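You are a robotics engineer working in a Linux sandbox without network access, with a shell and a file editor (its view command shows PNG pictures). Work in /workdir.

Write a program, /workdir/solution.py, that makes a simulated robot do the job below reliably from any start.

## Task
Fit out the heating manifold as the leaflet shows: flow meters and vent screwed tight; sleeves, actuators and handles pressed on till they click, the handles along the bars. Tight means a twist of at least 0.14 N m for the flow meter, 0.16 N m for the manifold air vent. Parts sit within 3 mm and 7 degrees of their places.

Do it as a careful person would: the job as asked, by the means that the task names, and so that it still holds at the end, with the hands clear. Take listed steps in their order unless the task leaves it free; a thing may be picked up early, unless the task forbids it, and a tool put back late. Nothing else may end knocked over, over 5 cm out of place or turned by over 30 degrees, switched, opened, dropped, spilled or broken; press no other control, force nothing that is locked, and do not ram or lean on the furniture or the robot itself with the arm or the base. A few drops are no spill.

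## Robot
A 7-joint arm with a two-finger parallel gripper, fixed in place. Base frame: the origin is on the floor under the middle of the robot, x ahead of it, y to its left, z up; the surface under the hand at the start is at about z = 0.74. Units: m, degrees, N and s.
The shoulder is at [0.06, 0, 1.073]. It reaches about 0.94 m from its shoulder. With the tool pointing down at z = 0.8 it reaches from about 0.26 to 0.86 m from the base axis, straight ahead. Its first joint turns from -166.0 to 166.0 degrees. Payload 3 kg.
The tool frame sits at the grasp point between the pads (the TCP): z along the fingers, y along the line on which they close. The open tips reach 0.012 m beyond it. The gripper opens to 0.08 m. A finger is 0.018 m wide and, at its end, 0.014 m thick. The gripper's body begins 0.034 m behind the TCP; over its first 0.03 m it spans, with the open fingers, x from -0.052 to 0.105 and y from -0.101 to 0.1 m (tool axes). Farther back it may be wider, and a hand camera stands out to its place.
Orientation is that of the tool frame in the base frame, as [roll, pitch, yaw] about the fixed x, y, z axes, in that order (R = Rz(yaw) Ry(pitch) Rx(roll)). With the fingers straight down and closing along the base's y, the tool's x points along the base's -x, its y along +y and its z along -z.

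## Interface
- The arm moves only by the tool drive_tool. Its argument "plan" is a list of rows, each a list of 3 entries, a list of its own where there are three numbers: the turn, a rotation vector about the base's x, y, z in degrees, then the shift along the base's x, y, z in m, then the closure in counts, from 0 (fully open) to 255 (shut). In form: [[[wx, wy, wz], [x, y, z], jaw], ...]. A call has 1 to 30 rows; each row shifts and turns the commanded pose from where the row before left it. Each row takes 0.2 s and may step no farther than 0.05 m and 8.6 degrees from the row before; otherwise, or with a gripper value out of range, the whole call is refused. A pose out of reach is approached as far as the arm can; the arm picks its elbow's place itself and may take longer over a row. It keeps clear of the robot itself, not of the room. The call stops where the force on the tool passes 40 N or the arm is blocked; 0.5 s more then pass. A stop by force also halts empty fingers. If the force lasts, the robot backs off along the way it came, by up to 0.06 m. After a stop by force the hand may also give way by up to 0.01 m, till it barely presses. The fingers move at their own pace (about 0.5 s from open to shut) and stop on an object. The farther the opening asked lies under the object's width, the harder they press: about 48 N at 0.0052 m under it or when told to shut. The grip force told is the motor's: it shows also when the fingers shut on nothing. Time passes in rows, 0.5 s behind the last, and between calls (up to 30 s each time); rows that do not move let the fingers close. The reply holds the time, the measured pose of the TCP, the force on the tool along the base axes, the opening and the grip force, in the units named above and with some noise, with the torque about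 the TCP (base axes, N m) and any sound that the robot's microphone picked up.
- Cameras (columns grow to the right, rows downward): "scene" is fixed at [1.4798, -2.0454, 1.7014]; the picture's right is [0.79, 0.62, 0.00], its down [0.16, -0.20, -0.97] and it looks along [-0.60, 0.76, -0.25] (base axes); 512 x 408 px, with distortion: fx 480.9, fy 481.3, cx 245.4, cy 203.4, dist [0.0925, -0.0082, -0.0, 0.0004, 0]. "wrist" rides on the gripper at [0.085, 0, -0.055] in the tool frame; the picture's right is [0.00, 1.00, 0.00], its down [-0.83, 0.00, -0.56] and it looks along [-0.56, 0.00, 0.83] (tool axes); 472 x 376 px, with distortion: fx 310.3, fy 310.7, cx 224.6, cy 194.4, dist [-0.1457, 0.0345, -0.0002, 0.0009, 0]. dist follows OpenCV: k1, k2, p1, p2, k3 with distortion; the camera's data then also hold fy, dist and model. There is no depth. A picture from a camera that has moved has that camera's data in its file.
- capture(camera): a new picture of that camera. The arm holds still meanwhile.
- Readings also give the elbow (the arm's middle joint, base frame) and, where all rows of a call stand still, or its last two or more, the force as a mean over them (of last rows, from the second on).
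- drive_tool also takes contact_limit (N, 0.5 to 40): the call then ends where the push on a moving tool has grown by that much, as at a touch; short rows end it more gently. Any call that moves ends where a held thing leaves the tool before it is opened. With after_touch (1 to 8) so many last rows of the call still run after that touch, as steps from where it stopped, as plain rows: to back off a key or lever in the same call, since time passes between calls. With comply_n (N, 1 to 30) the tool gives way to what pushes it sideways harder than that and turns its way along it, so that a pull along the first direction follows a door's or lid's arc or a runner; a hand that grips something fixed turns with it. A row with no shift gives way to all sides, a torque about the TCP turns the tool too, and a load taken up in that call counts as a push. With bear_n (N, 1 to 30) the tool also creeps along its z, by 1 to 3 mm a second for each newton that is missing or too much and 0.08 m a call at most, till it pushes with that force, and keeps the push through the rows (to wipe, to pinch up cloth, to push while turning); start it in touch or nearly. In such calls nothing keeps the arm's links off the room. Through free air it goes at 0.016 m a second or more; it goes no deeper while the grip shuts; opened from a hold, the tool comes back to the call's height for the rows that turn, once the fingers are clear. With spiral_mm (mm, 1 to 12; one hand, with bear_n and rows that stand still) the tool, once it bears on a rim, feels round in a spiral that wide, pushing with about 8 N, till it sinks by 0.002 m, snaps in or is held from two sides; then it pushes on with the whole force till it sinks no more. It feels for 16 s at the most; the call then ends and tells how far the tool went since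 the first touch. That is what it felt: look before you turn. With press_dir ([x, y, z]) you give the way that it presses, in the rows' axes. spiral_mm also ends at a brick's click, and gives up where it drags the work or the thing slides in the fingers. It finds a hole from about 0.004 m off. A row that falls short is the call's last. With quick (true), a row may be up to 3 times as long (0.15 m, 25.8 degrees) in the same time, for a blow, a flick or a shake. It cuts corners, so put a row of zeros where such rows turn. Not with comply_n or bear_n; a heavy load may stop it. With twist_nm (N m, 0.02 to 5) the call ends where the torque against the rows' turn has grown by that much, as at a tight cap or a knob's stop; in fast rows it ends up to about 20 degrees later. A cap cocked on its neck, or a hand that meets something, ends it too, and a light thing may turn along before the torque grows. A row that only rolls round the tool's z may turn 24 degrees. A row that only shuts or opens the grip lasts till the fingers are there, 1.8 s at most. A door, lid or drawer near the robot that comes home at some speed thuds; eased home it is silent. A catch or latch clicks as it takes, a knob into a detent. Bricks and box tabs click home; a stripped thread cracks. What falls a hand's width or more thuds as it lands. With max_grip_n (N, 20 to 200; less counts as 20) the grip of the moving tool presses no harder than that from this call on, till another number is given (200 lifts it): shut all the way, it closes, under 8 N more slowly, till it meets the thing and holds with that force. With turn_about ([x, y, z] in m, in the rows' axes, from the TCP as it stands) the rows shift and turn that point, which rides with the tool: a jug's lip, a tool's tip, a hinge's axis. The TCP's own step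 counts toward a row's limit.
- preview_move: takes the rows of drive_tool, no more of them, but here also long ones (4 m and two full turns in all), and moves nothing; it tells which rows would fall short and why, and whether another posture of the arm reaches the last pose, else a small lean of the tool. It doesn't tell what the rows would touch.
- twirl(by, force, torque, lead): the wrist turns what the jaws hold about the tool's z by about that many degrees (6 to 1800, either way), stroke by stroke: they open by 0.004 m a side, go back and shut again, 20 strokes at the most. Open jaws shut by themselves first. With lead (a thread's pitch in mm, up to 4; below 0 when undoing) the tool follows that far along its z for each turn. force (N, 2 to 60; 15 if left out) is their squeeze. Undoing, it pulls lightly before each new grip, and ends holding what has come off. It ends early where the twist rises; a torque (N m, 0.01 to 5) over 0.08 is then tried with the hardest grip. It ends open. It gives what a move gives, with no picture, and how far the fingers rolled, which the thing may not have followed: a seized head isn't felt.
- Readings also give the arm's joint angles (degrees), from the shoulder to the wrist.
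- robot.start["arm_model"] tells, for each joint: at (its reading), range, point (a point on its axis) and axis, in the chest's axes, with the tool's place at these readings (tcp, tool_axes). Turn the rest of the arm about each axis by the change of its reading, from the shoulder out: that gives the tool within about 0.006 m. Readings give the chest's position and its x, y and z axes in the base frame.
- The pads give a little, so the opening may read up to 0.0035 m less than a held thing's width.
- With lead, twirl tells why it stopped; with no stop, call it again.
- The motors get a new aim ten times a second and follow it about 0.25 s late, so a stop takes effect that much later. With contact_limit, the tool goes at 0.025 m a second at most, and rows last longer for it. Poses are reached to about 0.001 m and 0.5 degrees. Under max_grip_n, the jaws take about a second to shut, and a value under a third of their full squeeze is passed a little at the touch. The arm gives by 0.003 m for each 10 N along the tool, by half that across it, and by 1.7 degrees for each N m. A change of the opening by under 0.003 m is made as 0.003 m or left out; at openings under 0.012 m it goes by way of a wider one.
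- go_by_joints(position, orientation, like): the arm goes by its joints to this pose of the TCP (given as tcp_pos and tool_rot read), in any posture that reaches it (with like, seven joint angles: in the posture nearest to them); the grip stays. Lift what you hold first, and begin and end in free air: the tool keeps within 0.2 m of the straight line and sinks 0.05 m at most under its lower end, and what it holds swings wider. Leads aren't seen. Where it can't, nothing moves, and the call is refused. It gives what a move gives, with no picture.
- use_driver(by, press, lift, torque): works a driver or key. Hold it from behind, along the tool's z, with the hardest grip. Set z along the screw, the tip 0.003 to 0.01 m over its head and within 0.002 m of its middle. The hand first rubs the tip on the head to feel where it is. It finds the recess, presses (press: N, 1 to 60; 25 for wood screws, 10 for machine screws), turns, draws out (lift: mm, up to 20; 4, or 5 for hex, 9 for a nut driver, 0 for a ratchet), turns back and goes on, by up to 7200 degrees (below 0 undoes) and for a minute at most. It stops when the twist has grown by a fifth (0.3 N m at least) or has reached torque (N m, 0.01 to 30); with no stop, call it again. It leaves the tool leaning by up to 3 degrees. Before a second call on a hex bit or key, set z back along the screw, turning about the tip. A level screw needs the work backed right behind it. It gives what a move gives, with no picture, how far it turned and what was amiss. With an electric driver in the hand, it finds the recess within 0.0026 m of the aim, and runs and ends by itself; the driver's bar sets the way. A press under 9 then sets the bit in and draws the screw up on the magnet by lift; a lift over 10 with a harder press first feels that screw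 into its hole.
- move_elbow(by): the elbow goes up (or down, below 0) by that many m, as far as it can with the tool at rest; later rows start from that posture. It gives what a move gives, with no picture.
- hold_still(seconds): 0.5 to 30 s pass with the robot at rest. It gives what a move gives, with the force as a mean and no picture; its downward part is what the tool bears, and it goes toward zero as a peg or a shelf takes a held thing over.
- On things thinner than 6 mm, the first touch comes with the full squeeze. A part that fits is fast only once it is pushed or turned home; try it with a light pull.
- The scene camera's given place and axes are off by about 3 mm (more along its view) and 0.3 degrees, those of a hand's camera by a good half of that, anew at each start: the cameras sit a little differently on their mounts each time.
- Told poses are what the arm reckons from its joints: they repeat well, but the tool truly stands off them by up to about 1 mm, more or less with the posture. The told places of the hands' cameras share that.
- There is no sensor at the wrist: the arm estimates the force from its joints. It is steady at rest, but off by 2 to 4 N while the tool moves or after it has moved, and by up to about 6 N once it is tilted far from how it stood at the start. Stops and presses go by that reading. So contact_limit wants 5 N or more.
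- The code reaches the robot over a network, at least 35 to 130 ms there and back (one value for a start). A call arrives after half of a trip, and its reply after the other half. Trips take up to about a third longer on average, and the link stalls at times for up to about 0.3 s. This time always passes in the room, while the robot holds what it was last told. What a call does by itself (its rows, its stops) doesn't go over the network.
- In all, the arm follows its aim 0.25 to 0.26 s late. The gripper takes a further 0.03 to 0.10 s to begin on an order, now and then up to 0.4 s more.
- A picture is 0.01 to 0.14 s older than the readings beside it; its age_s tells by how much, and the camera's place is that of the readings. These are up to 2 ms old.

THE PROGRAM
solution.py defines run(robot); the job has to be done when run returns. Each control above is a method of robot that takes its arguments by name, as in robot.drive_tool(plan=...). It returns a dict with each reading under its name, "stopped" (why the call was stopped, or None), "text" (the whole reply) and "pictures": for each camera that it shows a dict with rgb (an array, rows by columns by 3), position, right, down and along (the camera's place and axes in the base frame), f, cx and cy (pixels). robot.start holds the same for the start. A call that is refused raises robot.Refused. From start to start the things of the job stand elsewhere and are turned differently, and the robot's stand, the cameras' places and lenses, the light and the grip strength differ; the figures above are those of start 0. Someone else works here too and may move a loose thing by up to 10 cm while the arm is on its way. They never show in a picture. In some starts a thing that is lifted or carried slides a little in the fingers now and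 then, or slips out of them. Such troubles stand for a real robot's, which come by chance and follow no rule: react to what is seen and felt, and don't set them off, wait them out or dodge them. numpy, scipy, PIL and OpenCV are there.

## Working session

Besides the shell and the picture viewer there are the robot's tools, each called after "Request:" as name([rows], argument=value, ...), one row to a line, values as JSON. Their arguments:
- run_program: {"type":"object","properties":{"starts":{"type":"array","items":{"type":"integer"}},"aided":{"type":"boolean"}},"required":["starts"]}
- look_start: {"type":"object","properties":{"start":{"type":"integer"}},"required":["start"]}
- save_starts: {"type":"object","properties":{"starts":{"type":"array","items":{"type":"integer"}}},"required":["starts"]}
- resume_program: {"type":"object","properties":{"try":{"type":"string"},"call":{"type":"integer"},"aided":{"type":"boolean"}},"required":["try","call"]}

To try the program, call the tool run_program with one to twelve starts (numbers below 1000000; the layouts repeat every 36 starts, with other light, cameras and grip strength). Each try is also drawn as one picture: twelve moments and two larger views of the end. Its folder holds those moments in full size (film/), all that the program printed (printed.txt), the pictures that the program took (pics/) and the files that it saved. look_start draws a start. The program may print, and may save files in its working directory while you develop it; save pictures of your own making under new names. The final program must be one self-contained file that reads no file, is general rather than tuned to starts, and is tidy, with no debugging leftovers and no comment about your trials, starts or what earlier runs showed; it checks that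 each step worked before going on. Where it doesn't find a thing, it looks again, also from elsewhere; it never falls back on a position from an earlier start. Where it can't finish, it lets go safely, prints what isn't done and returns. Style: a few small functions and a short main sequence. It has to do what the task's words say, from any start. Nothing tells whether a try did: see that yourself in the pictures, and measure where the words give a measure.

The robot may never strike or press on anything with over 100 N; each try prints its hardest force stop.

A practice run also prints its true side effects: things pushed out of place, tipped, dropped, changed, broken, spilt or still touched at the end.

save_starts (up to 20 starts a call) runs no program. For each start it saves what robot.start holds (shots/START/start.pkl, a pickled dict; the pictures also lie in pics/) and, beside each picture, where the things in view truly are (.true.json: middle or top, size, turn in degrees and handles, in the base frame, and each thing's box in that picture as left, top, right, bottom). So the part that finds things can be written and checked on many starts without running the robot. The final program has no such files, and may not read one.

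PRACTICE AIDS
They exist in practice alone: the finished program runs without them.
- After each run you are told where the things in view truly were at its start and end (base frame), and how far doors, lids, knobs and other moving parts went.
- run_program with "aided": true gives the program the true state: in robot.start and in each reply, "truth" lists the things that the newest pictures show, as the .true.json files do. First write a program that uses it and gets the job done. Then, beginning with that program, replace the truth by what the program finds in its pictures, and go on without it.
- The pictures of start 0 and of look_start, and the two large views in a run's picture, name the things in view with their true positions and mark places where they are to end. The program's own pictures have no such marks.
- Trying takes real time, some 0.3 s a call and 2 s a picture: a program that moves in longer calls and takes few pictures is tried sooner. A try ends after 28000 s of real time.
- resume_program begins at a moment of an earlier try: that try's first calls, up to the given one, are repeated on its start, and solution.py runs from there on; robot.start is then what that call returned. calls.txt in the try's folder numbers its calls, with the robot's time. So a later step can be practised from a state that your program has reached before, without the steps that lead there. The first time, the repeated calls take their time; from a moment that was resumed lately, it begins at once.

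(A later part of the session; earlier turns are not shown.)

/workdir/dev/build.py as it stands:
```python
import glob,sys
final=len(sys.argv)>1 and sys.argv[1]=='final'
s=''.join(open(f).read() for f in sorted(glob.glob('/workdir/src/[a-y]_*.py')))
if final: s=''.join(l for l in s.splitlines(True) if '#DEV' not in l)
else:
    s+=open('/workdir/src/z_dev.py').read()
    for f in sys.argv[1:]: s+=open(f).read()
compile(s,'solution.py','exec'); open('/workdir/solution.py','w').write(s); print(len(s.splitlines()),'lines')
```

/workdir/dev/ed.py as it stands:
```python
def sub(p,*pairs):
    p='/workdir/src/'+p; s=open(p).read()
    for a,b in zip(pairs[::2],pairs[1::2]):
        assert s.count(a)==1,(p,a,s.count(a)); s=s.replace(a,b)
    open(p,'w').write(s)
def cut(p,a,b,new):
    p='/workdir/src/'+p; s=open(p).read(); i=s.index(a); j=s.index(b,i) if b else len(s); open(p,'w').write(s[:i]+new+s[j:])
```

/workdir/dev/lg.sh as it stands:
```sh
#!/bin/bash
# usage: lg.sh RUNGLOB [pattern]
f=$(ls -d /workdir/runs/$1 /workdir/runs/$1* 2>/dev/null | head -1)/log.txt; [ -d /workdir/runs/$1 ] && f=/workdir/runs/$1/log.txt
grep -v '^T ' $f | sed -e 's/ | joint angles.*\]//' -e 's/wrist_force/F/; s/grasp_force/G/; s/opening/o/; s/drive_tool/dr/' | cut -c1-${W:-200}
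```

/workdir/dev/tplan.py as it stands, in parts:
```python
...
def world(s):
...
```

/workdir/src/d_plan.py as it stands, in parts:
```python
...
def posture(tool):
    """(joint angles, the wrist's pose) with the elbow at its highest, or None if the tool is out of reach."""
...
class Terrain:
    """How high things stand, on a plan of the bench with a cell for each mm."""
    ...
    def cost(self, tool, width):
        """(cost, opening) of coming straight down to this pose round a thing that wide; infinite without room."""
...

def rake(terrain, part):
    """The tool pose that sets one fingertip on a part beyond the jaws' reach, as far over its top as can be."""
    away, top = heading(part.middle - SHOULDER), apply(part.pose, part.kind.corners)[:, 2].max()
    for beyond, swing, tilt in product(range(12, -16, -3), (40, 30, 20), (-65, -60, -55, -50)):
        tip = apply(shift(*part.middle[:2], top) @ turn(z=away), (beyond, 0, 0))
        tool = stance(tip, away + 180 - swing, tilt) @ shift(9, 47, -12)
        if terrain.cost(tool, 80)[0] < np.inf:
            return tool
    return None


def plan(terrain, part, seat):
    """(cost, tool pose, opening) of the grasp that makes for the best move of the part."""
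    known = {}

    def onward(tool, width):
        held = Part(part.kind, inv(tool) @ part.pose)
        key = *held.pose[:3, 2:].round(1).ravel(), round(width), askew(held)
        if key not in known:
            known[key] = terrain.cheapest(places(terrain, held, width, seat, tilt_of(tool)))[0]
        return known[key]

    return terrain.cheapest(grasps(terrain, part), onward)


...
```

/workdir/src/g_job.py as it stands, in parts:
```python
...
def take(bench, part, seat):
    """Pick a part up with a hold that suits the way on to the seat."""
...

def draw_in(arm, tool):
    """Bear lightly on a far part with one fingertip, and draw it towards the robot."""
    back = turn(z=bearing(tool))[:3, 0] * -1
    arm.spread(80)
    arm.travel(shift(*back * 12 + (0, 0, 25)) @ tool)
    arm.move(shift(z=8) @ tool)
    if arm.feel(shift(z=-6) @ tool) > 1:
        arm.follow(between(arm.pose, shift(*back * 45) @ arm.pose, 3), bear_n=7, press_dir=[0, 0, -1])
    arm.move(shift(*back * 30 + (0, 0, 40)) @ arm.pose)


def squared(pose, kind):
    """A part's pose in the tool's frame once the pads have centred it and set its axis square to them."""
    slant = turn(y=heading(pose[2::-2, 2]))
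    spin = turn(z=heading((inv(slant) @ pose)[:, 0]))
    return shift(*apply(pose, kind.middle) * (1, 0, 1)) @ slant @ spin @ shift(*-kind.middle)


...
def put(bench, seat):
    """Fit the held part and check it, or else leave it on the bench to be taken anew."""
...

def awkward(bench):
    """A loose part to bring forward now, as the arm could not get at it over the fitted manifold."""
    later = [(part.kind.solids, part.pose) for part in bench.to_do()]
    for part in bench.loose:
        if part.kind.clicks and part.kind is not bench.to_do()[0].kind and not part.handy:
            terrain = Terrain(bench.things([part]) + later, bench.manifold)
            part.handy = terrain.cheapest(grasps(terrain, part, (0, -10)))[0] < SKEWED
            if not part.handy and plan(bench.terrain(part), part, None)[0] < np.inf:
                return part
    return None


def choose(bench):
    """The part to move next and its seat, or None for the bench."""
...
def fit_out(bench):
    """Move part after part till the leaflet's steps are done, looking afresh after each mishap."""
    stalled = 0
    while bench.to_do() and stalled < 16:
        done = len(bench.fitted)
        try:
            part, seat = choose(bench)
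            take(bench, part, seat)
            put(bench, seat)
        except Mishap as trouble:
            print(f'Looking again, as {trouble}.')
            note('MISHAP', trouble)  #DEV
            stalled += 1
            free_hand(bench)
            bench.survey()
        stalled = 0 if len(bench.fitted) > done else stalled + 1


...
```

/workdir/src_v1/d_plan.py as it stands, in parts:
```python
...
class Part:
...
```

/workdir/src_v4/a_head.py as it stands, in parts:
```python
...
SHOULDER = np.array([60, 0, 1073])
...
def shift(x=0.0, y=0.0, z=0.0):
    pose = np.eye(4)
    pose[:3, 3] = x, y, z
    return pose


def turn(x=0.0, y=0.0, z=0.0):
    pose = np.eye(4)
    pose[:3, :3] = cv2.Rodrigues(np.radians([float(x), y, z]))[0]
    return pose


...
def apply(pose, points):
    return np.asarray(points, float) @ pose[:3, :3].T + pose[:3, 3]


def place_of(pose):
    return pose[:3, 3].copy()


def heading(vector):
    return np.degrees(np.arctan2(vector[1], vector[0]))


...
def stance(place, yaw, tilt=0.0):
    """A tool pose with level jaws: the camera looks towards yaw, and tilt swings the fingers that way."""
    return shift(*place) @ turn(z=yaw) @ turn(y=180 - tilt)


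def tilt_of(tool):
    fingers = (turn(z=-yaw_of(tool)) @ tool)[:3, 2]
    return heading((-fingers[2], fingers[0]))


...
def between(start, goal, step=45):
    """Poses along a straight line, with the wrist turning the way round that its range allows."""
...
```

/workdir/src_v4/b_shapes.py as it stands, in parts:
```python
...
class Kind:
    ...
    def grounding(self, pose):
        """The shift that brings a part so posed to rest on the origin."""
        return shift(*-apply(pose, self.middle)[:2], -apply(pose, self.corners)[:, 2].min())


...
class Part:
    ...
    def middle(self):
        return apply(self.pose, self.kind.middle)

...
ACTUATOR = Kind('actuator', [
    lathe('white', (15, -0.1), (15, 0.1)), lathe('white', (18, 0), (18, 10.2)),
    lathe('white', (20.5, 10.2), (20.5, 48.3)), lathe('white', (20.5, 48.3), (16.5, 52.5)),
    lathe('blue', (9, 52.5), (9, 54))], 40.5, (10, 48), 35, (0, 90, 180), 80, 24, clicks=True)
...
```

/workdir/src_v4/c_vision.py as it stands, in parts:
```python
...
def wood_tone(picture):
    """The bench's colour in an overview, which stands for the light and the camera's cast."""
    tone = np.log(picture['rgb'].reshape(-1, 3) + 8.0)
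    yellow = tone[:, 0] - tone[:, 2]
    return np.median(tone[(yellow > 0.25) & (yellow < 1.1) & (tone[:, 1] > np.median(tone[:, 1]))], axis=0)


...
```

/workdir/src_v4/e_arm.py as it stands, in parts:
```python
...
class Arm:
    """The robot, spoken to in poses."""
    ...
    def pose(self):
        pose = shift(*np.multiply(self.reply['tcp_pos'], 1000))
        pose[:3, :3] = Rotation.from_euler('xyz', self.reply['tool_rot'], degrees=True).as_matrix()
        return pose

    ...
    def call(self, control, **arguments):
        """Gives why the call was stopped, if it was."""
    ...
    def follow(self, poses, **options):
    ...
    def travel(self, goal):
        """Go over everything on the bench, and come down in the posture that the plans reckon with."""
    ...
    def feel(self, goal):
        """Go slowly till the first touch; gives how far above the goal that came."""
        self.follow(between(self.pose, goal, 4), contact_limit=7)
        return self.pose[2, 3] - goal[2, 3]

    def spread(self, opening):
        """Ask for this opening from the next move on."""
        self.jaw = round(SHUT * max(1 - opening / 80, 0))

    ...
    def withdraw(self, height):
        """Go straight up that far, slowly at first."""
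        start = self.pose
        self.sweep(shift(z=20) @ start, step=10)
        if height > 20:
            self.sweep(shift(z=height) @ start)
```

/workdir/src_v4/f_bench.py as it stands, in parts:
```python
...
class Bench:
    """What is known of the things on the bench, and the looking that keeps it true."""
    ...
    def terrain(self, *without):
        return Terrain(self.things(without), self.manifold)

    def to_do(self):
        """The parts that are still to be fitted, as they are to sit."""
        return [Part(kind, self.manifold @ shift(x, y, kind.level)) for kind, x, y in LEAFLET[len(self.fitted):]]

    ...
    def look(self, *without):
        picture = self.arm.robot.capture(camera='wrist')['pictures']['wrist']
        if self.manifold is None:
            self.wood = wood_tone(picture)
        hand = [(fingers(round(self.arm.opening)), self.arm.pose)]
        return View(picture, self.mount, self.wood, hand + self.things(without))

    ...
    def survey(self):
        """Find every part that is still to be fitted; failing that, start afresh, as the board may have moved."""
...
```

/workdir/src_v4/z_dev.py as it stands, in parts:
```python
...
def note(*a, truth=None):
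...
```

View /tmp/a.png

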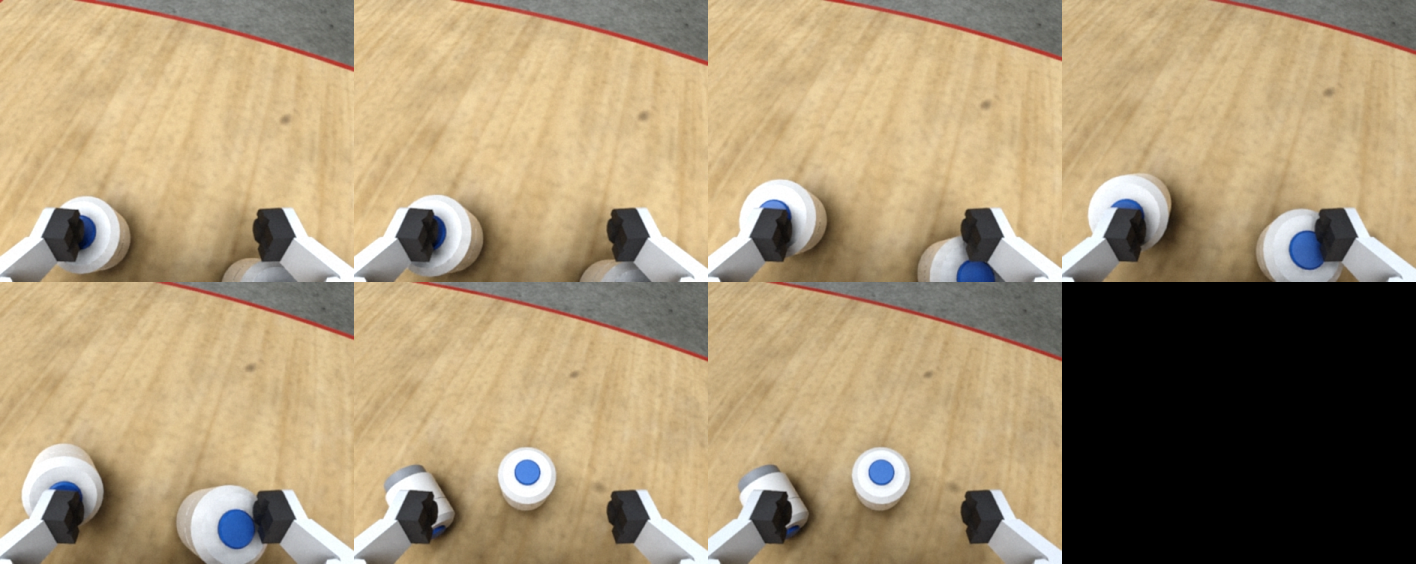

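```bash
cd /workdir/dev; python3 - <<'E'
from ed import *
cut('d_plan.py','def rake(terrain, part):','def plan(terrain, part, seat):','''def rake(terrain, part):
    """The tool poses from and to which one fingertip can drag a part nearer by its top, or None."""
    away, top = turn(z=heading(part.middle - SHOULDER)), apply(part.pose, part.kind.corners)[:, 2].max()
    for beyond, swing, tilt in product(range(12, -16, -3), (40, 30, 20), (-65, -60, -55, -50)):
        stroke = [shift(*part.middle[:2], top) @ away @ stance(tip, 180 - swing, tilt) @ shift(9, 47, -12)
                  for tip in ((beyond, 0, 0), (beyond - 48, 0, -5))]
        if all(terrain.cost(tool, 80)[0] < np.inf for tool in stroke):
            return stroke
    return None


''')
cut('g_job.py','def draw_in(arm, tool):','def squared(pose, kind):','')
sub('g_job.py','''def awkward(bench):''','''def draw_in(bench):
    """Drag a part that is beyond the jaws' reach nearer, even if that lays it over; gives whether there was one."""
    arm, bare = bench.arm, Terrain([], bench.manifold)
    for part in bench.loose:
        far = norm((part.middle - SHOULDER)[:2]) > 840 and plan(bare, part, None)[0] == np.inf
        stroke = far and rake(bench.terrain(part), part)
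        if stroke:
            print(f'Drawing the {part.kind.name} nearer.')
            note('rake', *stroke)  #DEV
            arm.spread(80)
            arm.travel(shift(z=10) @ stroke[0])
            if arm.feel(shift(z=-6) @ stroke[0]) > 1:
                arm.follow([arm.pose] * 4 + between(arm.pose, stroke[1], 3), bear_n=7, press_dir=[0, 0, -1])
            arm.withdraw(45)
            bench.survey()
            return True
    return False


def awkward(bench):''','''            part, seat = choose(bench)
            take(bench, part, seat)
            put(bench, seat)
''','''            if not draw_in(bench):
                part, seat = choose(bench)
                take(bench, part, seat)
                put(bench, seat)
''')
E
cat > far.py <<'E'
from tplan import *
j=world(14); j.fitted=j.to_do()[:0]; j.loose=[]
for lean,yaw,rs in ((0,0,(895,900,905,925,935,940)),(90,15.5-90,(878,890,900,910,930,945)),(90,15.5+90,(860,878,890)),(90,15.5,(840,860,878,890,910,920))):
  for r in rs:
    a=turn(z=yaw)@turn(x=lean)
    p=Part(ACTUATOR,shift(60+r*np.cos(.27),r*np.sin(.27),740)@ACTUATOR.grounding(a)@a); j.loose=[p]
    t0=time.time(); c,tool,o=plan(j.terrain(p),p,None); k=rake(j.terrain(p),p)
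    print(lean,round(heading(p.pose[:,2])),r,'%.0f'%c,None if tool is None else (round(tilt_of(tool)),round(norm(place_of(posture(tool)[1])-SHOULDER),1)),k and round(norm((apply(k[0],(-9,-47,12))-SHOULDER)[:2])-r),'%.0fs'%(time.time()-t0))
E
python3 far.py
```

```text
0 0 895 458 (-40, np.float64(715.0)) 12 12s
0 0 900 467 (-40, np.float64(716.6)) 12 10s
0 0 905 inf None 12 10s
0 0 925 inf None -3 10s
0 0 935 inf None -12 10s
0 0 940 inf None None 10s
90 -164 878 495 (30, np.float64(711.7)) 12 5s
90 -164 890 513 (30, np.float64(715.5)) 12 3s
90 -164 900 577 (-35, np.float64(715.6)) 12 1s
90 -164 910 inf None 6 7s
90 -164 930 inf None -12 7s
90 -164 945 inf None None 7s
90 16 860 880 (-35, np.float64(696.6)) 12 5s
90 16 878 898 (-35, np.float64(713.9)) 12 3s
90 16 890 914 (-35, np.float64(715.9)) 12 2s
90 -74 840 2427 (-20, np.float64(715.9)) 12 19s
90 -74 860 2448 (-35, np.float64(707.8)) 12 13s
90 -74 878 2473 (-35, np.float64(715.9)) 12 9s
90 -74 890 2495 (-40, np.float64(716.6)) 12 7s
90 -74 910 inf None 6 7s
90 -74 920 inf None -3 7s
```

```bash
cd /workdir/dev; cat > x_rake.py <<'E'

def _run(robot):
    arm=Arm(robot); b=Bench(arm); b.manifold=shift(541.3,357.2,740)@turn(z=-45.1)
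    b.wood=wood_tone(arm.robot.capture(camera='wrist')['pictures']['wrist'])
    p=Part(ACTUATOR,shift(949,250.4,740)); b.loose=[p]
    stroke=rake(b.terrain(p),p); back = turn(z=15.7)[:3, 0] * -12
    stroke=[shift(*back)@s for s in stroke]; note('rake',*stroke, apply(stroke[0],(-9,-47,12)))
    arm.spread(80)
    arm.travel(shift(z=10) @ stroke[0]); b.look()
    g=arm.feel(shift(z=-6) @ stroke[0]); note('gap',g); b.look()
    arm.follow([arm.pose] * 4 + between(arm.pose, stroke[1], 3), bear_n=7, press_dir=[0, 0, -1]); b.look()
    arm.withdraw(45); b.look()
    arm.call('hold_still',seconds=5); b.look()
E
cd ..; python3 dev/build.py dev/x_rake.py
```

```text
1411 lines
```

Request:
resume_program(try="017_start14", call=59, aided=true)

```text
start 14: the program ran to its end; ended at 200 s after 14 calls; force stops 0; side effects: none; picture: runs/019_start14/film.png
truly, at the start (base frame, m): valve actuator middle [0.776, 0.372, 0.767], turned -10.0 degrees; locking sleeve middle [0.569, 0.189, 0.755], turned -34.0 degrees; valve actuator middle [0.858, 0.249, 0.767], turned -46.0 degrees; locking sleeve middle [0.685, 0.259, 0.755], turned -11.0 degrees; valve actuator middle [0.876, 0.173, 0.767], turned -71.0 degrees; locking sleeve middle [0.734, 0.076, 0.755], turned -65.0 degrees; red butterfly handle middle [0.473, 0.152, 0.751], turned -71.0 degrees; blue butterfly handle middle [0.589, 0.093, 0.751], turned -69.0 degrees
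truly, at the end (base frame, m): valve actuator middle [0.776, 0.372, 0.767], turned -10.0 degrees; locking sleeve middle [0.41, 0.227, 0.755], turned 176.0 degrees; valve actuator middle [0.953, 0.253, 0.767], turned -44.0 degrees; locking sleeve middle [0.685, 0.259, 0.755], turned -11.0 degrees; valve actuator middle [0.857, 0.173, 0.767], turned -85.0 degrees; locking sleeve middle [0.734, 0.076, 0.755], turned -65.0 degrees
real 61 s
```

```bash
cd /workdir; d=$(ls runs | tail -1); W=190 dev/lg.sh $d; python3 - <<E
import json
for l in open('/workdir/runs/$d/log.txt'):
    if l.startswith('T '): print([(t['centre'],t['tilt']) for t in json.loads(l[2:]) if 'actuator' in t['name']])
E
```

```text
1 capture
# rake <912.8 206.7 807.8 y155.7 l120> <866.6 193.7 802.8 y155.7 l120> [937.45, 247.15, 794.0]
2 dr {'plan': 19} t=182.3 p=[911.8, 206.0, 970.1] r=[180.0, -59.9, -24.3] F: [-2.3, 2.3, -2.1] | o: 0.0799 | G: 0.1
3 go_by_joints {'position': [0.9127578859423182, 0.2067283913076033, 0.97], 'orientation': [180.0, -59.99999999999997, -24.269340837732457], 'like': [16.80847062477693, 55.714419184214826, 0
4 dr {'plan': 4} t=185.3 p=[912.9, 206.1, 818.3] r=[179.9, -60.1, -24.3] F: [-4.8, 0.1, -1.4] | o: 0.0799 | G: 0.1
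5 capture
6 dr {'plan': 5, 'contact_limit': 7} t=187.2 p=[912.7, 207.2, 808.5] r=[-179.3, -60.0, -24.9] F: [-4.4, -0.7, 1.2] | o: 0.0799 | G: 0.2 | stopped in row 5: the force on the tool changed by a
# gap 6.71
7 capture
8 dr {'plan': 21, 'bear_n': 7, 'press_dir': [0, 0, -1]} t=192.2 p=[869.0, 191.7, 803.2] r=[178.1, -60.2, -22.5] F: [0.9, -2.9, 8.4] | o: 0.0799 | G: 0.0
9 capture
10 dr {'plan': 3} t=193.5 p=[867.2, 193.2, 817.4] r=[179.2, -59.7, -23.2] F: [-4.0, 1.8, -3.9] | o: 0.0799 | G: 0.0
11 dr {'plan': 1} t=194.3 p=[868.4, 191.7, 847.9] r=[178.6, -60.0, -23.2] F: [-3.3, 0.4, -2.4] | o: 0.0799 | G: 0.1
12 capture
13 hold_still {'seconds': 5} t=200.1 p=[868.8, 191.9, 848.6] r=[178.6, -60.1, -23.2] F: [-3.4, 0.0, -2.1] | mean force: [-3.48, -0.04, -2.06] | o: 0.0799 | G: 0.1
14 capture
[([0.776, 0.372, 0.767], 0), ([0.948, 0.25, 0.767], 0), ([0.876, 0.173, 0.767], 0)]
[([0.776, 0.372, 0.767], 0), ([0.948, 0.25, 0.767], 0), ([0.876, 0.173, 0.767], 0)]
[([0.776, 0.372, 0.767], 0), ([0.948, 0.25, 0.767], 0), ([0.876, 0.173, 0.767], 0)]
[([0.776, 0.372, 0.767], 0), ([0.953, 0.253, 0.767], 0), ([0.853, 0.172, 0.769], 6)]
[([0.776, 0.372, 0.767], 0), ([0.953, 0.253, 0.767], 0), ([0.857, 0.173, 0.767], 0)]
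[([0.776, 0.372, 0.767], 0), ([0.953, 0.253, 0.767], 0), ([0.857, 0.173, 0.767], 0)]
```

```bash
cd /workdir/dev; cat > x_rake.py <<'E'

def _run(robot):
    arm=Arm(robot); b=Bench(arm); b.manifold=shift(541.3,357.2,740)@turn(z=-45.1)
    b.wood=wood_tone(arm.robot.capture(camera='wrist')['pictures']['wrist'])
    p=Part(ACTUATOR,shift(949,250.4,740)); b.loose=[p]
    stroke=rake(b.terrain(p),p); back = turn(z=15.7)[:3, 0] * -12
    stroke=[shift(*back)@s for s in stroke]; note('rake',*stroke, apply(stroke[0],(-9,-47,12)))
    arm.spread(80)
    arm.travel(shift(z=10) @ stroke[0])
    g=arm.feel(shift(z=-6) @ stroke[0]); note('gap',g)
    arm.follow([arm.pose] * 6, bear_n=14, press_dir=[0, 0, -1]); b.look()
    for k in range(5):
        arm.follow(between(arm.pose, shift(*back*0.6)@arm.pose, 1.5), bear_n=14, press_dir=[0, 0, -1]); b.look()
    arm.withdraw(45); b.look()
E
cd ..; python3 dev/build.py dev/x_rake.py
```

```text
1412 lines
```

Request:
resume_program(try="017_start14", call=59, aided=true)

```text
start 14: the program ran to its end; ended at 202 s after 20 calls; force stops 0; side effects: none; picture: runs/020_start14/film.png
truly, at the start (base frame, m): valve actuator middle [0.776, 0.372, 0.767], turned -10.0 degrees; locking sleeve middle [0.569, 0.189, 0.755], turned -34.0 degrees; valve actuator middle [0.858, 0.249, 0.767], turned -46.0 degrees; locking sleeve middle [0.685, 0.259, 0.755], turned -11.0 degrees; valve actuator middle [0.876, 0.173, 0.767], turned -71.0 degrees; locking sleeve middle [0.734, 0.076, 0.755], turned -65.0 degrees; red butterfly handle middle [0.473, 0.152, 0.751], turned -71.0 degrees; blue butterfly handle middle [0.589, 0.093, 0.751], turned -69.0 degrees
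truly, at the end (base frame, m): valve actuator middle [0.776, 0.372, 0.767], turned -10.0 degrees; locking sleeve middle [0.41, 0.227, 0.755], turned 176.0 degrees; valve actuator middle [0.959, 0.25, 0.767], turned -42.0 degrees; locking sleeve middle [0.685, 0.259, 0.755], turned -11.0 degrees; valve actuator middle [0.847, 0.164, 0.767], turned -72.0 degrees; locking sleeve middle [0.734, 0.076, 0.755], turned -65.0 degrees
real 80 s
```

```bash
cd /workdir; d=$(ls runs | tail -1); W=160 dev/lg.sh $d | grep -v capture | tail -11; python3 - <<E
import json
for l in open('/workdir/runs/$d/log.txt'):
    if l.startswith('T '): print([(t['centre'],t['tilt']) for t in json.loads(l[2:]) if 'actuator' in t['name']][1:2])
import cv2,glob,numpy as np
fs=sorted(glob.glob('/workdir/runs/$d/pics/*wrist.png'))[-7:-1]
cv2.imwrite('/tmp/a.png',cv2.resize(np.hstack([cv2.imread(f)[210:376,20:200] for f in fs]),None,fx=1.4,fy=1.4))
E
```

```text
4 dr {'plan': 4} t=186.8 p=[912.3, 206.4, 817.2] r=[-179.8, -60.0, -24.4] F: [-3.9, -1.0, -1.3] | o: 0.0799 | G: 0.1
5 dr {'plan': 4, 'contact_limit': 7} t=188.4 p=[913.5, 207.0, 808.9] r=[-179.3, -60.1, -24.8] F: [-5.2, -1.9, 1.5] | o: 0.0799 | G: 0.1 | stopped in row 4: the 
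# gap 7.11
6 dr {'plan': 6, 'bear_n': 14, 'press_dir': [0, 0, -1]} t=190.2 p=[914.1, 207.4, 806.9] r=[-177.3, -60.4, -26.6] F: [-7.7, -5.1, 13.2] | mean force: [-7.26, -3.
8 dr {'plan': 5, 'bear_n': 14, 'press_dir': [0, 0, -1]} t=192.0 p=[908.2, 206.9, 807.1] r=[-177.1, -60.5, -27.0] F: [-0.9, -0.1, 13.2] | o: 0.0799 | G: 0.1
10 dr {'plan': 5, 'bear_n': 14, 'press_dir': [0, 0, -1]} t=193.8 p=[901.5, 204.8, 803.4] r=[178.0, -60.7, -21.9] F: [1.3, 3.3, 12.9] | o: 0.0796 | G: 0.1
12 dr {'plan': 5, 'bear_n': 14, 'press_dir': [0, 0, -1]} t=195.6 p=[893.5, 201.5, 802.8] r=[177.5, -60.8, -21.6] F: [-0.5, 0.3, 14.3] | o: 0.0799 | G: 0.1
14 dr {'plan': 5, 'bear_n': 14, 'press_dir': [0, 0, -1]} t=197.3 p=[887.4, 200.5, 803.4] r=[178.6, -60.8, -22.6] F: [1.8, 1.7, 14.0] | o: 0.0796 | G: 0.1
16 dr {'plan': 5, 'bear_n': 14, 'press_dir': [0, 0, -1]} t=199.1 p=[880.8, 198.0, 803.4] r=[178.1, -60.7, -22.3] F: [1.6, 1.2, 13.4] | o: 0.0796 | G: 0.0
18 dr {'plan': 3} t=200.6 p=[877.4, 196.9, 813.7] r=[179.2, -59.9, -23.4] F: [-2.9, 0.5, -1.5] | o: 0.0799 | G: 0.0
19 dr {'plan': 1} t=201.6 p=[881.4, 198.1, 848.8] r=[178.3, -60.8, -22.7] F: [-4.5, -0.9, -2.0] | o: 0.0799 | G: 0.0
[([0.948, 0.25, 0.767], 0)]
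[([0.949, 0.251, 0.768], 1)]
[([0.946, 0.251, 0.769], 6)]
[([0.959, 0.25, 0.767], 0)]
[([0.959, 0.25, 0.767], 0)]
[([0.959, 0.25, 0.767], 0)]
[([0.959, 0.25, 0.767], 0)]
[([0.959, 0.25, 0.767], 0)]
```

View /tmp/a.png

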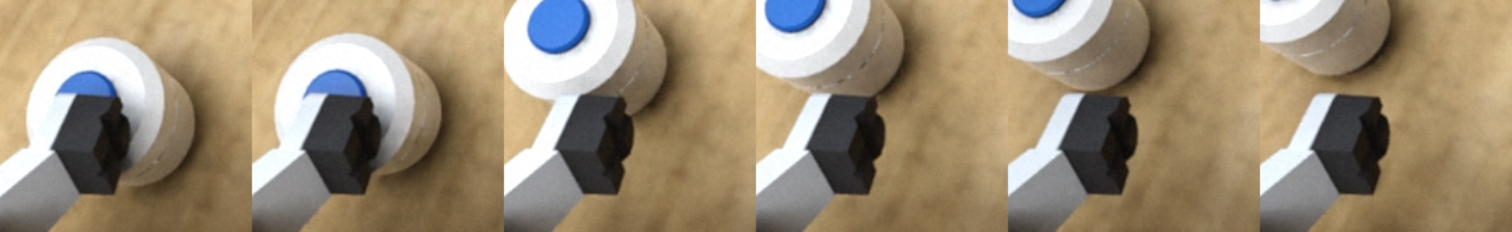

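```bash
cd /workdir/dev; python3 - <<'E'
from ed import *
sub('d_plan.py','range(12, -16, -3)','range(12, -7, -3)')
E
cd ..; python3 dev/build.py
```

```text
1398 lines
```

Request:
run_program(starts=[14,72,37,38,39,42,43,83], aided=true)

```text
start 14: the program ran to its end; ended at 1469 s after 511 calls; force stops 0; side effects: none; picture: runs/021_start14/film.png
truly, at the start (base frame, m): valve actuator middle [0.776, 0.372, 0.767], turned -10.0 degrees; locking sleeve middle [0.569, 0.189, 0.755], turned -34.0 degrees; valve actuator middle [0.858, 0.249, 0.767], turned -46.0 degrees; locking sleeve middle [0.685, 0.259, 0.755], turned -11.0 degrees; valve actuator middle [0.876, 0.173, 0.767], turned -71.0 degrees; locking sleeve middle [0.734, 0.076, 0.755], turned -65.0 degrees; red butterfly handle middle [0.473, 0.152, 0.751], turned -71.0 degrees; blue butterfly handle middle [0.589, 0.093, 0.751], turned -69.0 degrees
truly, at the end (base frame, m): red thermometer middle [0.425, 0.399, 0.831], turned -63.0 degrees; blue thermometer middle [0.498, 0.473, 0.831], turned -31.0 degrees; valve actuator middle [0.578, 0.394, 0.848], turned -84.0 degrees; locking sleeve middle [0.504, 0.32, 0.835], turned -151.0 degrees; valve actuator middle [0.617, 0.355, 0.848], turned -55.0 degrees; valve actuator middle [0.539, 0.433, 0.848], turned -88.0 degrees; locking sleeve middle [0.543, 0.282, 0.835], turned 18.0 degrees; manifold air vent middle [0.584, 0.241, 0.853], turned -59.0 degrees; red butterfly handle middle [0.38, 0.444, 0.835], turned -45.0 degrees; blue butterfly handle middle [0.454, 0.518, 0.835], turned -46.0 degrees; drilled parts board middle [0.319, 0.614, 0.749], turned -76.0 degrees; manifold leaflet middle [0.508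, 0.845, 0.873], turned -39.0 degrees
Looking again, as stopped in row 4: the held thing left the tool; the commanded pose is now the measured one.
Looking again, as stopped in row 12: the held thing left the tool; the commanded pose is now the measured one.
The red thermometer has shifted between the pads.
The blue handle has shifted between the pads.
The red handle has shifted between the pads.
The manifold is fitted out.
real 4030 s

start 72: the program ran to its end; ended at 1002 s after 362 calls; force stops 0; side effects: none; picture: runs/021_start72/film.png
truly, at the start (base frame, m): valve insert middle [0.163, 0.484, 0.761], turned -14.0 degrees; valve insert middle [0.229, 0.467, 0.761], turned 3.0 degrees; valve insert middle [0.295, 0.45, 0.761], turned 20.0 degrees; red thermometer middle [0.197, 0.615, 0.757], turned -14.0 degrees; blue thermometer middle [0.263, 0.599, 0.757], turned -14.0 degrees; valve actuator middle [0.794, 0.345, 0.767], turned -76.0 degrees; flow meter middle [0.18, 0.55, 0.777], turned -14.0 degrees; locking sleeve middle [0.635, 0.18, 0.755], turned -66.0 degrees; valve actuator middle [0.79, 0.219, 0.767], turned -72.0 degrees; flow meter middle [0.246, 0.533, 0.777], turned -14.0 degrees; locking sleeve middle [0.71, 0.245, 0.755], turned -79.0 degrees; valve actuator middle [0.88, 0.298, 0.767], turned -61.0 degrees; flow meter middle [0.312, 0.516, 0.777], turned -14.0 degrees; locking sleeve middle [0.64, 0.086, 0.755], turned -36.0 degrees; manifold air vent middle [0.329, 0.582, 0.778], turned -14.0 degrees; red butterfly handle middle [0.51, 0.155, 0.751], turned -64.0 degrees
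truly, at the end (base frame, m): red thermometer middle [0.425, 0.399, 0.831], turned -1.0 degrees; blue thermometer middle [0.499, 0.473, 0.831], turned 1.0 degrees; valve actuator middle [0.539, 0.433, 0.848], turned -156.0 degrees; flow meter middle [0.465, 0.359, 0.851], turned -4.0 degrees; locking sleeve middle [0.465, 0.359, 0.835], turned 82.0 degrees; valve actuator middle [0.617, 0.355, 0.848], turned -9.0 degrees; locking sleeve middle [0.504, 0.32, 0.835], turned -74.0 degrees; valve actuator middle [0.578, 0.394, 0.848], turned -87.0 degrees; locking sleeve middle [0.543, 0.281, 0.835], turned 48.0 degrees; manifold air vent middle [0.584, 0.24, 0.853], turned 7.0 degrees; red butterfly handle middle [0.38, 0.444, 0.835], turned 135.0 degrees; blue butterfly handle middle [0.454, 0.518, 0.835], turned -45.0 degrees; drilled parts board middle [0.246, 0.533, 0.749], turned -14.0 degrees; manifold leaflet middle [0.525, 0.768, 0.873], turned -28.0 degrees
The manifold is fitted out.
real 2924 s

start 37: the program ran to its end; ended at 1164 s after 419 calls; force stops 1, the hardest at 40 N; side effects: none; picture: runs/021_start37/film.png
truly, at the start (base frame, m): valve insert middle [0.488, 0.212, 0.761], turned -74.0 degrees; valve insert middle [0.506, 0.146, 0.761], turned -57.0 degrees; valve insert middle [0.525, 0.081, 0.761], turned -40.0 degrees; red thermometer middle [0.619, 0.249, 0.757], turned -74.0 degrees; blue thermometer middle [0.637, 0.184, 0.757], turned -74.0 degrees; valve actuator middle [0.818, -0.226, 0.767], turned -118.0 degrees; flow meter middle [0.553, 0.23, 0.777], turned -74.0 degrees; locking sleeve middle [0.54, -0.27, 0.755], turned -60.0 degrees; valve actuator middle [0.775, -0.441, 0.767], turned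 -68.0 degrees; flow meter middle [0.572, 0.165, 0.777], turned -74.0 degrees; locking sleeve middle [0.687, -0.345, 0.755], turned -115.0 degrees; valve actuator middle [0.845, -0.417, 0.767], turned -119.0 degrees; flow meter middle [0.591, 0.1, 0.777], turned -74.0 degrees; locking sleeve middle [0.609, -0.369, 0.755], turned -76.0 degrees; manifold air vent middle [0.656, 0.118, 0.778], turned -74.0 degrees; red butterfly handle middle [0.435, -0.302, 0.751], turned -94.0 degrees
truly, at the end (base frame, m): red thermometer middle [0.583, -0.018, 0.831], turned -59.0 degrees; blue thermometer middle [0.687, -0.018, 0.831], turned -44.0 degrees; valve actuator middle [0.687, -0.075, 0.848], turned -61.0 degrees; locking sleeve middle [0.583, -0.13, 0.835], turned -163.0 degrees; valve actuator middle [0.687, -0.185, 0.848], turned 112.0 degrees; locking sleeve middle [0.583, -0.185, 0.835], turned -63.0 degrees; valve actuator middle [0.687, -0.13, 0.848], turned 76.0 degrees; locking sleeve middle [0.583, -0.075, 0.835], turned -24.0 degrees; manifold air vent middle [0.583, -0.243, 0.853], turned -59.0 degrees; red butterfly handle middle [0.583, 0.045, 0.835], turned -90.0 degrees; blue butterfly handle middle [0.687, 0.045, 0.835], turned 90.0 degrees; drilled parts board middle [0.572, 0.165, 0.749], turned -74.0 degrees; manifold leaflet middle [0.936, 0.255, 0.873], turned -83.0 degrees
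The valve insert has shifted between the pads.
The manifold is fitted out.
real 3422 s

start 38: the program ran to its end; ended at 1112 s after 412 calls; force stops 2, the hardest at 40 N; side effects: none; picture: runs/021_start38/film.png
truly, at the start (base frame, m): red thermometer middle [0.285, 0.638, 0.757], turned -80.0 degrees; valve actuator middle [0.755, 0.389, 0.767], turned -6.0 degrees; flow meter middle [0.218, 0.626, 0.777], turned -80.0 degrees; locking sleeve middle [0.631, 0.238, 0.755], turned -25.0 degrees; valve actuator middle [0.716, 0.293, 0.767], turned -54.0 degrees; flow meter middle [0.229, 0.559, 0.777], turned -80.0 degrees; locking sleeve middle [0.69, 0.171, 0.755], turned -40.0 degrees; valve actuator middle [0.913, 0.22, 0.767], turned -35.0 degrees; flow meter middle [0.241, 0.492, 0.777], turned -80.0 degrees; locking sleeve middle [0.729, 0.116, 0.755], turned -59.0 degrees; manifold air vent middle [0.308, 0.504, 0.778], turned -80.0 degrees; red butterfly handle middle [0.613, 0.141, 0.751], turned -10.0 degrees; blue butterfly handle middle [0.652, 0.04, 0.751], turned -75.0 degrees; drilled parts board middle [0.229, 0.559, 0.749], turned -80.0 degrees
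truly, at the end (base frame, m): red thermometer middle [0.425, 0.399, 0.831], turned -69.0 degrees; blue thermometer middle [0.499, 0.473, 0.831], turned -59.0 degrees; valve actuator middle [0.539, 0.433, 0.848], turned 52.0 degrees; locking sleeve middle [0.504, 0.32, 0.835], turned -152.0 degrees; valve actuator middle [0.578, 0.394, 0.848], turned 64.0 degrees; locking sleeve middle [0.465, 0.359, 0.835], turned 7.0 degrees; valve actuator middle [0.617, 0.355, 0.848], turned -52.0 degrees; locking sleeve middle [0.543, 0.282, 0.835], turned 21.0 degrees; manifold air vent middle [0.584, 0.241, 0.853], turned -49.0 degrees; red butterfly handle middle [0.38, 0.444, 0.835], turned 135.0 degrees; blue butterfly handle middle [0.454, 0.518, 0.835], turned -45.0 degrees; drilled parts board middle [0.229, 0.559, 0.749], turned -80.0 degrees; manifold leaflet middle [0.482, 0.785, 0.873], turned -39.0 degrees
Looking again, as the red handle is not where it was seen.
The manifold is fitted out.
real 3096 s

start 39: the program ran to its end; ended at 955 s after 359 calls; force stops 0; side effects: none; picture: runs/021_start39/film.png
truly, at the start (base frame, m): valve insert middle [0.253, 0.591, 0.761], turned -37.0 degrees; valve insert middle [0.307, 0.55, 0.761], turned -20.0 degrees; valve insert middle [0.362, 0.51, 0.761], turned -3.0 degrees; red thermometer middle [0.334, 0.7, 0.757], turned -37.0 degrees; blue thermometer middle [0.388, 0.66, 0.757], turned -37.0 degrees; valve actuator middle [0.749, 0.351, 0.767], turned -77.0 degrees; flow meter middle [0.293, 0.646, 0.777], turned -37.0 degrees; locking sleeve middle [0.596, 0.167, 0.755], turned -32.0 degrees; valve actuator middle [0.801, 0.275, 0.767], turned -77.0 degrees; flow meter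 middle [0.348, 0.605, 0.777], turned -37.0 degrees; locking sleeve middle [0.717, 0.23, 0.755], turned -30.0 degrees; valve actuator middle [0.838, 0.205, 0.767], turned -37.0 degrees; flow meter middle [0.402, 0.565, 0.777], turned -37.0 degrees; locking sleeve middle [0.77, 0.139, 0.755], turned -16.0 degrees; manifold air vent middle [0.443, 0.619, 0.778], turned -37.0 degrees; red butterfly handle middle [0.533, 0.111, 0.751], turned -19.0 degrees
truly, at the end (base frame, m): red thermometer middle [0.425, 0.4, 0.831], turned -21.0 degrees; blue thermometer middle [0.498, 0.473, 0.831], turned -15.0 degrees; valve actuator middle [0.617, 0.355, 0.848], turned -15.0 degrees; locking sleeve middle [0.465, 0.359, 0.835], turned 154.0 degrees; valve actuator middle [0.578, 0.394, 0.848], turned -5.0 degrees; locking sleeve middle [0.504, 0.32, 0.835], turned -5.0 degrees; valve actuator middle [0.539, 0.433, 0.848], turned 80.0 degrees; locking sleeve middle [0.543, 0.282, 0.835], turned 66.0 degrees; manifold air vent middle [0.584, 0.241, 0.853], turned 1.0 degrees; red butterfly handle middle [0.38, 0.444, 0.835], turned 135.0 degrees; blue butterfly handle middle [0.454, 0.518, 0.835], turned -44.0 degrees; drilled parts board middle [0.348, 0.605, 0.749], turned -37.0 degrees; manifold leaflet middle [0.528, 0.801, 0.873], turned -37.0 degrees
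The manifold is fitted out.
real 2736 s

start 42: the program ran to its end; ended at 1087 s after 395 calls; force stops 1, the hardest at 42 N; side effects: none; picture: runs/021_start42/film.png
truly, at the start (base frame, m): valve insert middle [0.26, 0.524, 0.761], turned 9.0 degrees; valve insert middle [0.327, 0.515, 0.761], turned 26.0 degrees; red thermometer middle [0.211, 0.667, 0.757], turned -8.0 degrees; blue thermometer middle [0.278, 0.658, 0.757], turned -8.0 degrees; valve actuator middle [0.74, 0.46, 0.767], turned -12.0 degrees; flow meter middle [0.202, 0.6, 0.777], turned -8.0 degrees; locking sleeve middle [0.695, 0.23, 0.755], turned -33.0 degrees; valve actuator middle [0.818, 0.321, 0.767], turned -10.0 degrees; flow meter middle [0.269, 0.591, 0.777], turned -8.0 degrees; locking sleeve middle [0.826, 0.229, 0.755], turned -41.0 degrees; valve actuator middle [0.918, 0.263, 0.767], turned -7.0 degrees; flow meter middle [0.336, 0.582, 0.777], turned -8.0 degrees; locking sleeve middle [0.74, 0.078, 0.755], turned -77.0 degrees; manifold air vent middle [0.345, 0.649, 0.778], turned -8.0 degrees; red butterfly handle middle [0.649, 0.166, 0.751], turned -9.0 degrees; blue butterfly handle middle [0.734, 0.264, 0.751], turned -44.0 degrees
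truly, at the end (base frame, m): red thermometer middle [0.425, 0.4, 0.831], turned 5.0 degrees; blue thermometer middle [0.499, 0.473, 0.831], turned 1.0 degrees; valve actuator middle [0.578, 0.394, 0.848], turned -85.0 degrees; locking sleeve middle [0.504, 0.32, 0.835], turned -27.0 degrees; valve actuator middle [0.539, 0.433, 0.848], turned -70.0 degrees; locking sleeve middle [0.465, 0.359, 0.835], turned 36.0 degrees; valve actuator middle [0.617, 0.355, 0.848], turned -18.0 degrees; locking sleeve middle [0.543, 0.282, 0.835], turned 2.0 degrees; manifold air vent middle [0.584, 0.241, 0.853], turned 12.0 degrees; red butterfly handle middle [0.38, 0.444, 0.835], turned 135.0 degrees; blue butterfly handle middle [0.454, 0.518, 0.835], turned -46.0 degrees; drilled parts board middle [0.269, 0.591, 0.749], turned -8.0 degrees; manifold leaflet middle [0.495, 0.799, 0.873], turned -33.0 degrees
The manifold is fitted out.
real 3022 s

start 43: the program ran to its end; ended at 1789 s after 650 calls; force stops 1, the hardest at 40 N; side effects: none; picture: runs/021_start43/film.png
truly, at the start (base frame, m): valve insert middle [0.169, 0.607, 0.761], turned -37.0 degrees; valve insert middle [0.223, 0.566, 0.761], turned -20.0 degrees; valve insert middle [0.278, 0.526, 0.761], turned -3.0 degrees; red thermometer middle [0.25, 0.716, 0.757], turned -37.0 degrees; blue thermometer middle [0.305, 0.675, 0.757], turned -37.0 degrees; valve actuator middle [0.77, 0.285, 0.767], turned -34.0 degrees; flow meter middle [0.21, 0.662, 0.777], turned -37.0 degrees; locking sleeve middle [0.706, 0.238, 0.755], turned -65.0 degrees; valve actuator middle [0.865, 0.301, 0.767], turned -47.0 degrees; flow meter middle [0.264, 0.621, 0.777], turned -37.0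 degrees; locking sleeve middle [0.691, 0.094, 0.755], turned -66.0 degrees; valve actuator middle [0.902, 0.242, 0.767], turned -47.0 degrees; flow meter middle [0.318, 0.58, 0.777], turned -37.0 degrees; locking sleeve middle [0.782, 0.086, 0.755], turned -18.0 degrees; manifold air vent middle [0.359, 0.634, 0.778], turned -37.0 degrees; red butterfly handle middle [0.589, 0.178, 0.751], turned -10.0 degrees
truly, at the end (base frame, m): red thermometer middle [0.425, 0.4, 0.831], turned -35.0 degrees; blue thermometer middle [0.498, 0.473, 0.831], turned -16.0 degrees; valve actuator middle [0.539, 0.433, 0.848], turned 172.0 degrees; locking sleeve middle [0.465, 0.359, 0.835], turned -61.0 degrees; valve actuator middle [0.578, 0.394, 0.848], turned -76.0 degrees; locking sleeve middle [0.543, 0.282, 0.835], turned 15.0 degrees; valve actuator middle [0.617, 0.355, 0.848], turned -36.0 degrees; locking sleeve middle [0.504, 0.32, 0.835], turned 59.0 degrees; manifold air vent middle [0.584, 0.241, 0.853], turned -8.0 degrees; red butterfly handle middle [0.38, 0.444, 0.835], turned 136.0 degrees; blue butterfly handle middle [0.454, 0.518, 0.835], turned -45.0 degrees; drilled parts board middle [0.264, 0.621, 0.749], turned -37.0 degrees; manifold leaflet middle [0.453, 0.823, 0.873], turned -41.0 degrees
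Looking again, as the actuator is not where it was seen.
Looking again, as stopped in row 11: the held thing left the tool; the commanded pose is now the measured one.
Looking again, as stopped in row 5: the held thing left the tool; the commanded pose is now the measured one.
The actuator has shifted between the pads.
The manifold is fitted out.
real 5164 s

start 83: the program ran to its end; ended at 1379 s after 548 calls; force stops 1, the hardest at 42 N; side effects: none; picture: runs/021_start83/film.png
truly, at the start (base frame, m): valve actuator middle [0.795, 0.383, 0.767], turned -41.0 degrees; locking sleeve middle [0.52, 0.202, 0.755], turned -28.0 degrees; valve actuator middle [0.76, 0.241, 0.767], turned -63.0 degrees; locking sleeve middle [0.806, 0.2, 0.755], turned -50.0 degrees; valve actuator middle [0.894, 0.262, 0.767], turned -58.0 degrees; flow meter middle [0.306, 0.575, 0.777], turned -58.0 degrees; locking sleeve middle [0.792, 0.103, 0.755], turned -55.0 degrees; manifold air vent middle [0.364, 0.611, 0.778], turned -58.0 degrees; red butterfly handle middle [0.555, 0.077, 0.751], turned -11.0 degrees; blue butterfly handle middle [0.63, 0.013, 0.751], turned -65.0 degrees
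truly, at the end (base frame, m): red thermometer middle [0.425, 0.4, 0.831], turned -32.0 degrees; blue thermometer middle [0.498, 0.474, 0.831], turned -45.0 degrees; valve actuator middle [0.539, 0.433, 0.848], turned -117.0 degrees; locking sleeve middle [0.465, 0.359, 0.835], turned 53.0 degrees; valve actuator middle [0.578, 0.394, 0.848], turned -19.0 degrees; locking sleeve middle [0.504, 0.32, 0.835], turned -14.0 degrees; valve actuator middle [0.617, 0.355, 0.848], turned -74.0 degrees; locking sleeve middle [0.543, 0.282, 0.835], turned 27.0 degrees; manifold air vent middle [0.584, 0.241, 0.853], turned -26.0 degrees; red butterfly handle middle [0.38, 0.444, 0.835], turned 135.0 degrees; blue butterfly handle middle [0.454, 0.518, 0.835], turned -45.0 degrees; drilled parts board middle [0.27, 0.633, 0.749], turned -59.0 degrees; manifold leaflet middle [0.591, 0.771, 0.873], turned -41.0 degrees
Looking again, as stopped in row 7: the held thing left the tool; the commanded pose is now the measured one.
Looking again, as stopped in row 17: the held thing left the tool; the commanded pose is now the measured one.
The flow meter has shifted between the pads.
The flow meter has shifted between the pads.
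The manifold is fitted out.
real 3791 s
```

```bash
cd /workdir; rm -rf src_v5; cp -r src src_v5; for d in runs/021_*; do echo "== $d"; W=400 dev/lg.sh $(basename $d) | awk '/^# gap/{printf "%s ",$3} END{print ""}'; W=400 dev/lg.sh $(basename $d) | grep -E "^# twirl" | sed -E 's/<.*//; s/# twirl //' | cut -c1-60 | sed -E 's/[0-9.]+/N/g' | sort | uniq -c | tr '\n' ';'; echo; W=400 dev/lg.sh $(basename $d) | grep -E "^# on seat" | awk '{m=$(NF);if($(NF-1)>m)m=$(NF-1);if($(NF-2)>m)m=$(NF-2); printf "%s:%s ",substr($(NF-3),1,3),m} END{print ""}'; done
```

```text
== runs/021_start14
-0.25 -0.37 0.54 3.31 7.93 4.83 4.48 4.49 1.15 1.75 0.36 1.42 1.60 1.31 -0.22 1.08 1.71 1.38 
      4 None ;      4 the twist at the wrist rose to the torque asked for ;
ins:0.97 ins:1.60 ins:1.65 ins:1.59 met:0.17 act:-0.05 the:2.18 the:2.26 
== runs/021_start37
0.03 -0.14 11.91 -1.59 4.13 4.41 4.81 3.36 1.56 1.50 1.36 1.58 1.98 1.29 0.34 12.51 -0.19 6.67 2.17 1.47 
      3 None ;      1 the force on the tool passed its limit at N N (the readings;      4 the twist at the wrist rose to the torque asked for ;
ins:1.07 ins:1.59 ins:1.57 ins:1.67 the:2.21 the:2.22 
== runs/021_start38
0.10 0.03 -0.13 5.27 4.71 4.44 3.44 1.11 1.23 0.83 1.12 1.13 1.59 -0.31 -0.33 1.11 1.00 
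      4 None ;      1 the force on the tool passed its limit at N N (the readings;      4 the twist at the wrist rose to the torque asked for ;
ins:1.05 ins:1.70 ins:1.61 ins:1.60 the:2.26 the:2.31 han:0.19 
== runs/021_start39
-0.23 -0.03 0.26 5.12 4.74 4.93 8.48 4.48 1.66 31.91 1.51 9.84 0.74 1.42 1.70 0.58 0.19 -0.20 1.25 6.30 0.90 
      4 None ;      4 the twist at the wrist rose to the torque asked for ;
ins:1.02 ins:1.60 ins:1.59 ins:1.65 the:2.24 the:2.28 
== runs/021_start42
-0.26 -0.66 -0.19 4.35 4.62 4.78 5.49 1.26 1.66 1.12 1.33 1.04 1.00 -0.20 -0.21 6.22 1.02 1.20 
      4 None ;      4 the twist at the wrist rose to the torque asked for ;
ins:0.97 ins:1.66 ins:1.79 ins:1.67 the:2.25 the:2.30 
== runs/021_start43
0.02 0.13 13.04 3.94 4.74 4.54 9.57 4.17 3.56 1.80 1.05 1.87 1.58 1.63 1.30 0.96 -0.26 1.84 1.02 
      4 None ;      1 the force on the tool passed its limit at N N (the readings;      4 the twist at the wrist rose to the torque asked for ;
ins:1.04 ins:0.96 ins:1.65 ins:1.01 ins:1.59 ins:1.63 act:-0.12 the:2.31 the:2.38 
== runs/021_start72
0.05 -0.05 12.51 -0.29 4.46 4.50 4.69 4.52 0.97 1.68 1.33 1.67 1.65 1.53 -0.32 0.21 2.23 6.62 1.32 
      4 None ;      4 the twist at the wrist rose to the torque asked for ;
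ins:1.11 ins:1.68 ins:1.72 ins:1.71 the:2.33 the:2.33 
== runs/021_start83
-0.28 1.01 2.12 4.48 4.44 4.50 3.19 2.06 31.19 0.99 1.58 1.24 1.55 0.85 -0.00 0.12 1.55 1.18 
      4 None ;      4 the twist at the wrist rose to the torque asked for ;
ins:1.06 ins:1.52 ins:1.11 ins:1.58 ins:1.18 ins:1.59 the:2.24 the:2.28 
```

```bash
cd /workdir; for d in runs/021_*; do echo "== $d"; W=400 dev/lg.sh $(basename $d) | grep -E "^# (plan|MISHAP|RETRY)" | awk '/MISHAP|RETRY/{printf "!%s ", $2; next} {for(i=3;i<=NF;i++) if($i ~ /^</){c=$(i-1); n=substr($(i-2),1,3)}; k=n":"int(c/10)*10; if(k!=l && c>60) printf "%s ",k; l=k} END{print ""}'; W=400 dev/lg.sh $(basename $d) | grep -E "^# held" | awk '{printf "%s ",$3} END{print ""}'; done
```

```text
== runs/021_start14
sle:390 act:400 !MISHAP met:490 act:90 act:140 !MISHAP act:790 act:460 
0.68 0.62 0.61 0.60 0.60 0.56 0.57 0.61 0.60 0.48 0.69 0.76 0.73 0.66 0.55 0.59 0.73 0.64 0.75 0.72 0.72 0.65 0.67 0.60 0.59 0.60 0.53 
== runs/021_start37
act:400 sle:400 sle:390 act:450 
0.62 0.79 0.61 0.51 0.57 0.55 0.58 0.51 0.55 0.50 0.44 0.78 0.79 0.75 0.51 0.51 0.47 0.79 0.78 0.67 0.67 0.63 0.61 
== runs/021_start38
sle:420 act:430 han:90 !MISHAP 
0.73 0.66 0.60 0.59 0.59 0.53 0.49 0.59 0.49 0.80 0.80 0.83 0.47 0.55 0.52 0.77 0.79 0.68 0.65 0.68 0.68 
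== runs/021_start39
act:60 
0.58 0.57 0.54 0.52 0.51 0.53 0.47 0.75 0.75 0.75 0.52 0.55 0.55 0.75 0.79 0.61 0.63 0.62 0.60 
== runs/021_start42
act:460 act:100 
0.72 0.60 0.52 0.61 0.55 0.56 0.56 0.45 0.70 0.72 0.77 0.54 0.59 0.61 0.76 0.74 0.61 0.61 0.64 0.57 
== runs/021_start43
act:450 act:420 !MISHAP act:400 han:420 !MISHAP ins:2370 ins:760 ins:490 ins:480 !MISHAP act:800 act:420 act:760 act:420 
0.70 0.68 0.66 0.56 0.65 0.54 0.63 0.59 0.63 0.66 0.54 0.72 0.79 0.79 0.69 0.75 0.65 0.55 0.72 0.73 0.76 0.81 0.83 0.69 0.66 0.63 0.66 
== runs/021_start72
act:420 act:90 act:100 han:100 
0.71 0.60 0.57 0.63 0.54 0.54 0.57 0.50 0.73 0.74 0.76 0.57 0.53 0.60 0.81 0.80 0.66 0.64 0.54 0.52 
== runs/021_start83
act:420 !MISHAP ins:2290 ins:490 ins:500 !MISHAP ins:760 ins:490 ins:500 ins:460 sle:60 act:110 
0.65 0.58 0.57 0.49 0.50 0.53 0.50 0.52 0.45 0.53 0.60 0.44 0.80 0.79 0.83 0.46 0.47 0.53 0.80 0.80 0.65 0.65 0.64 0.65 
```

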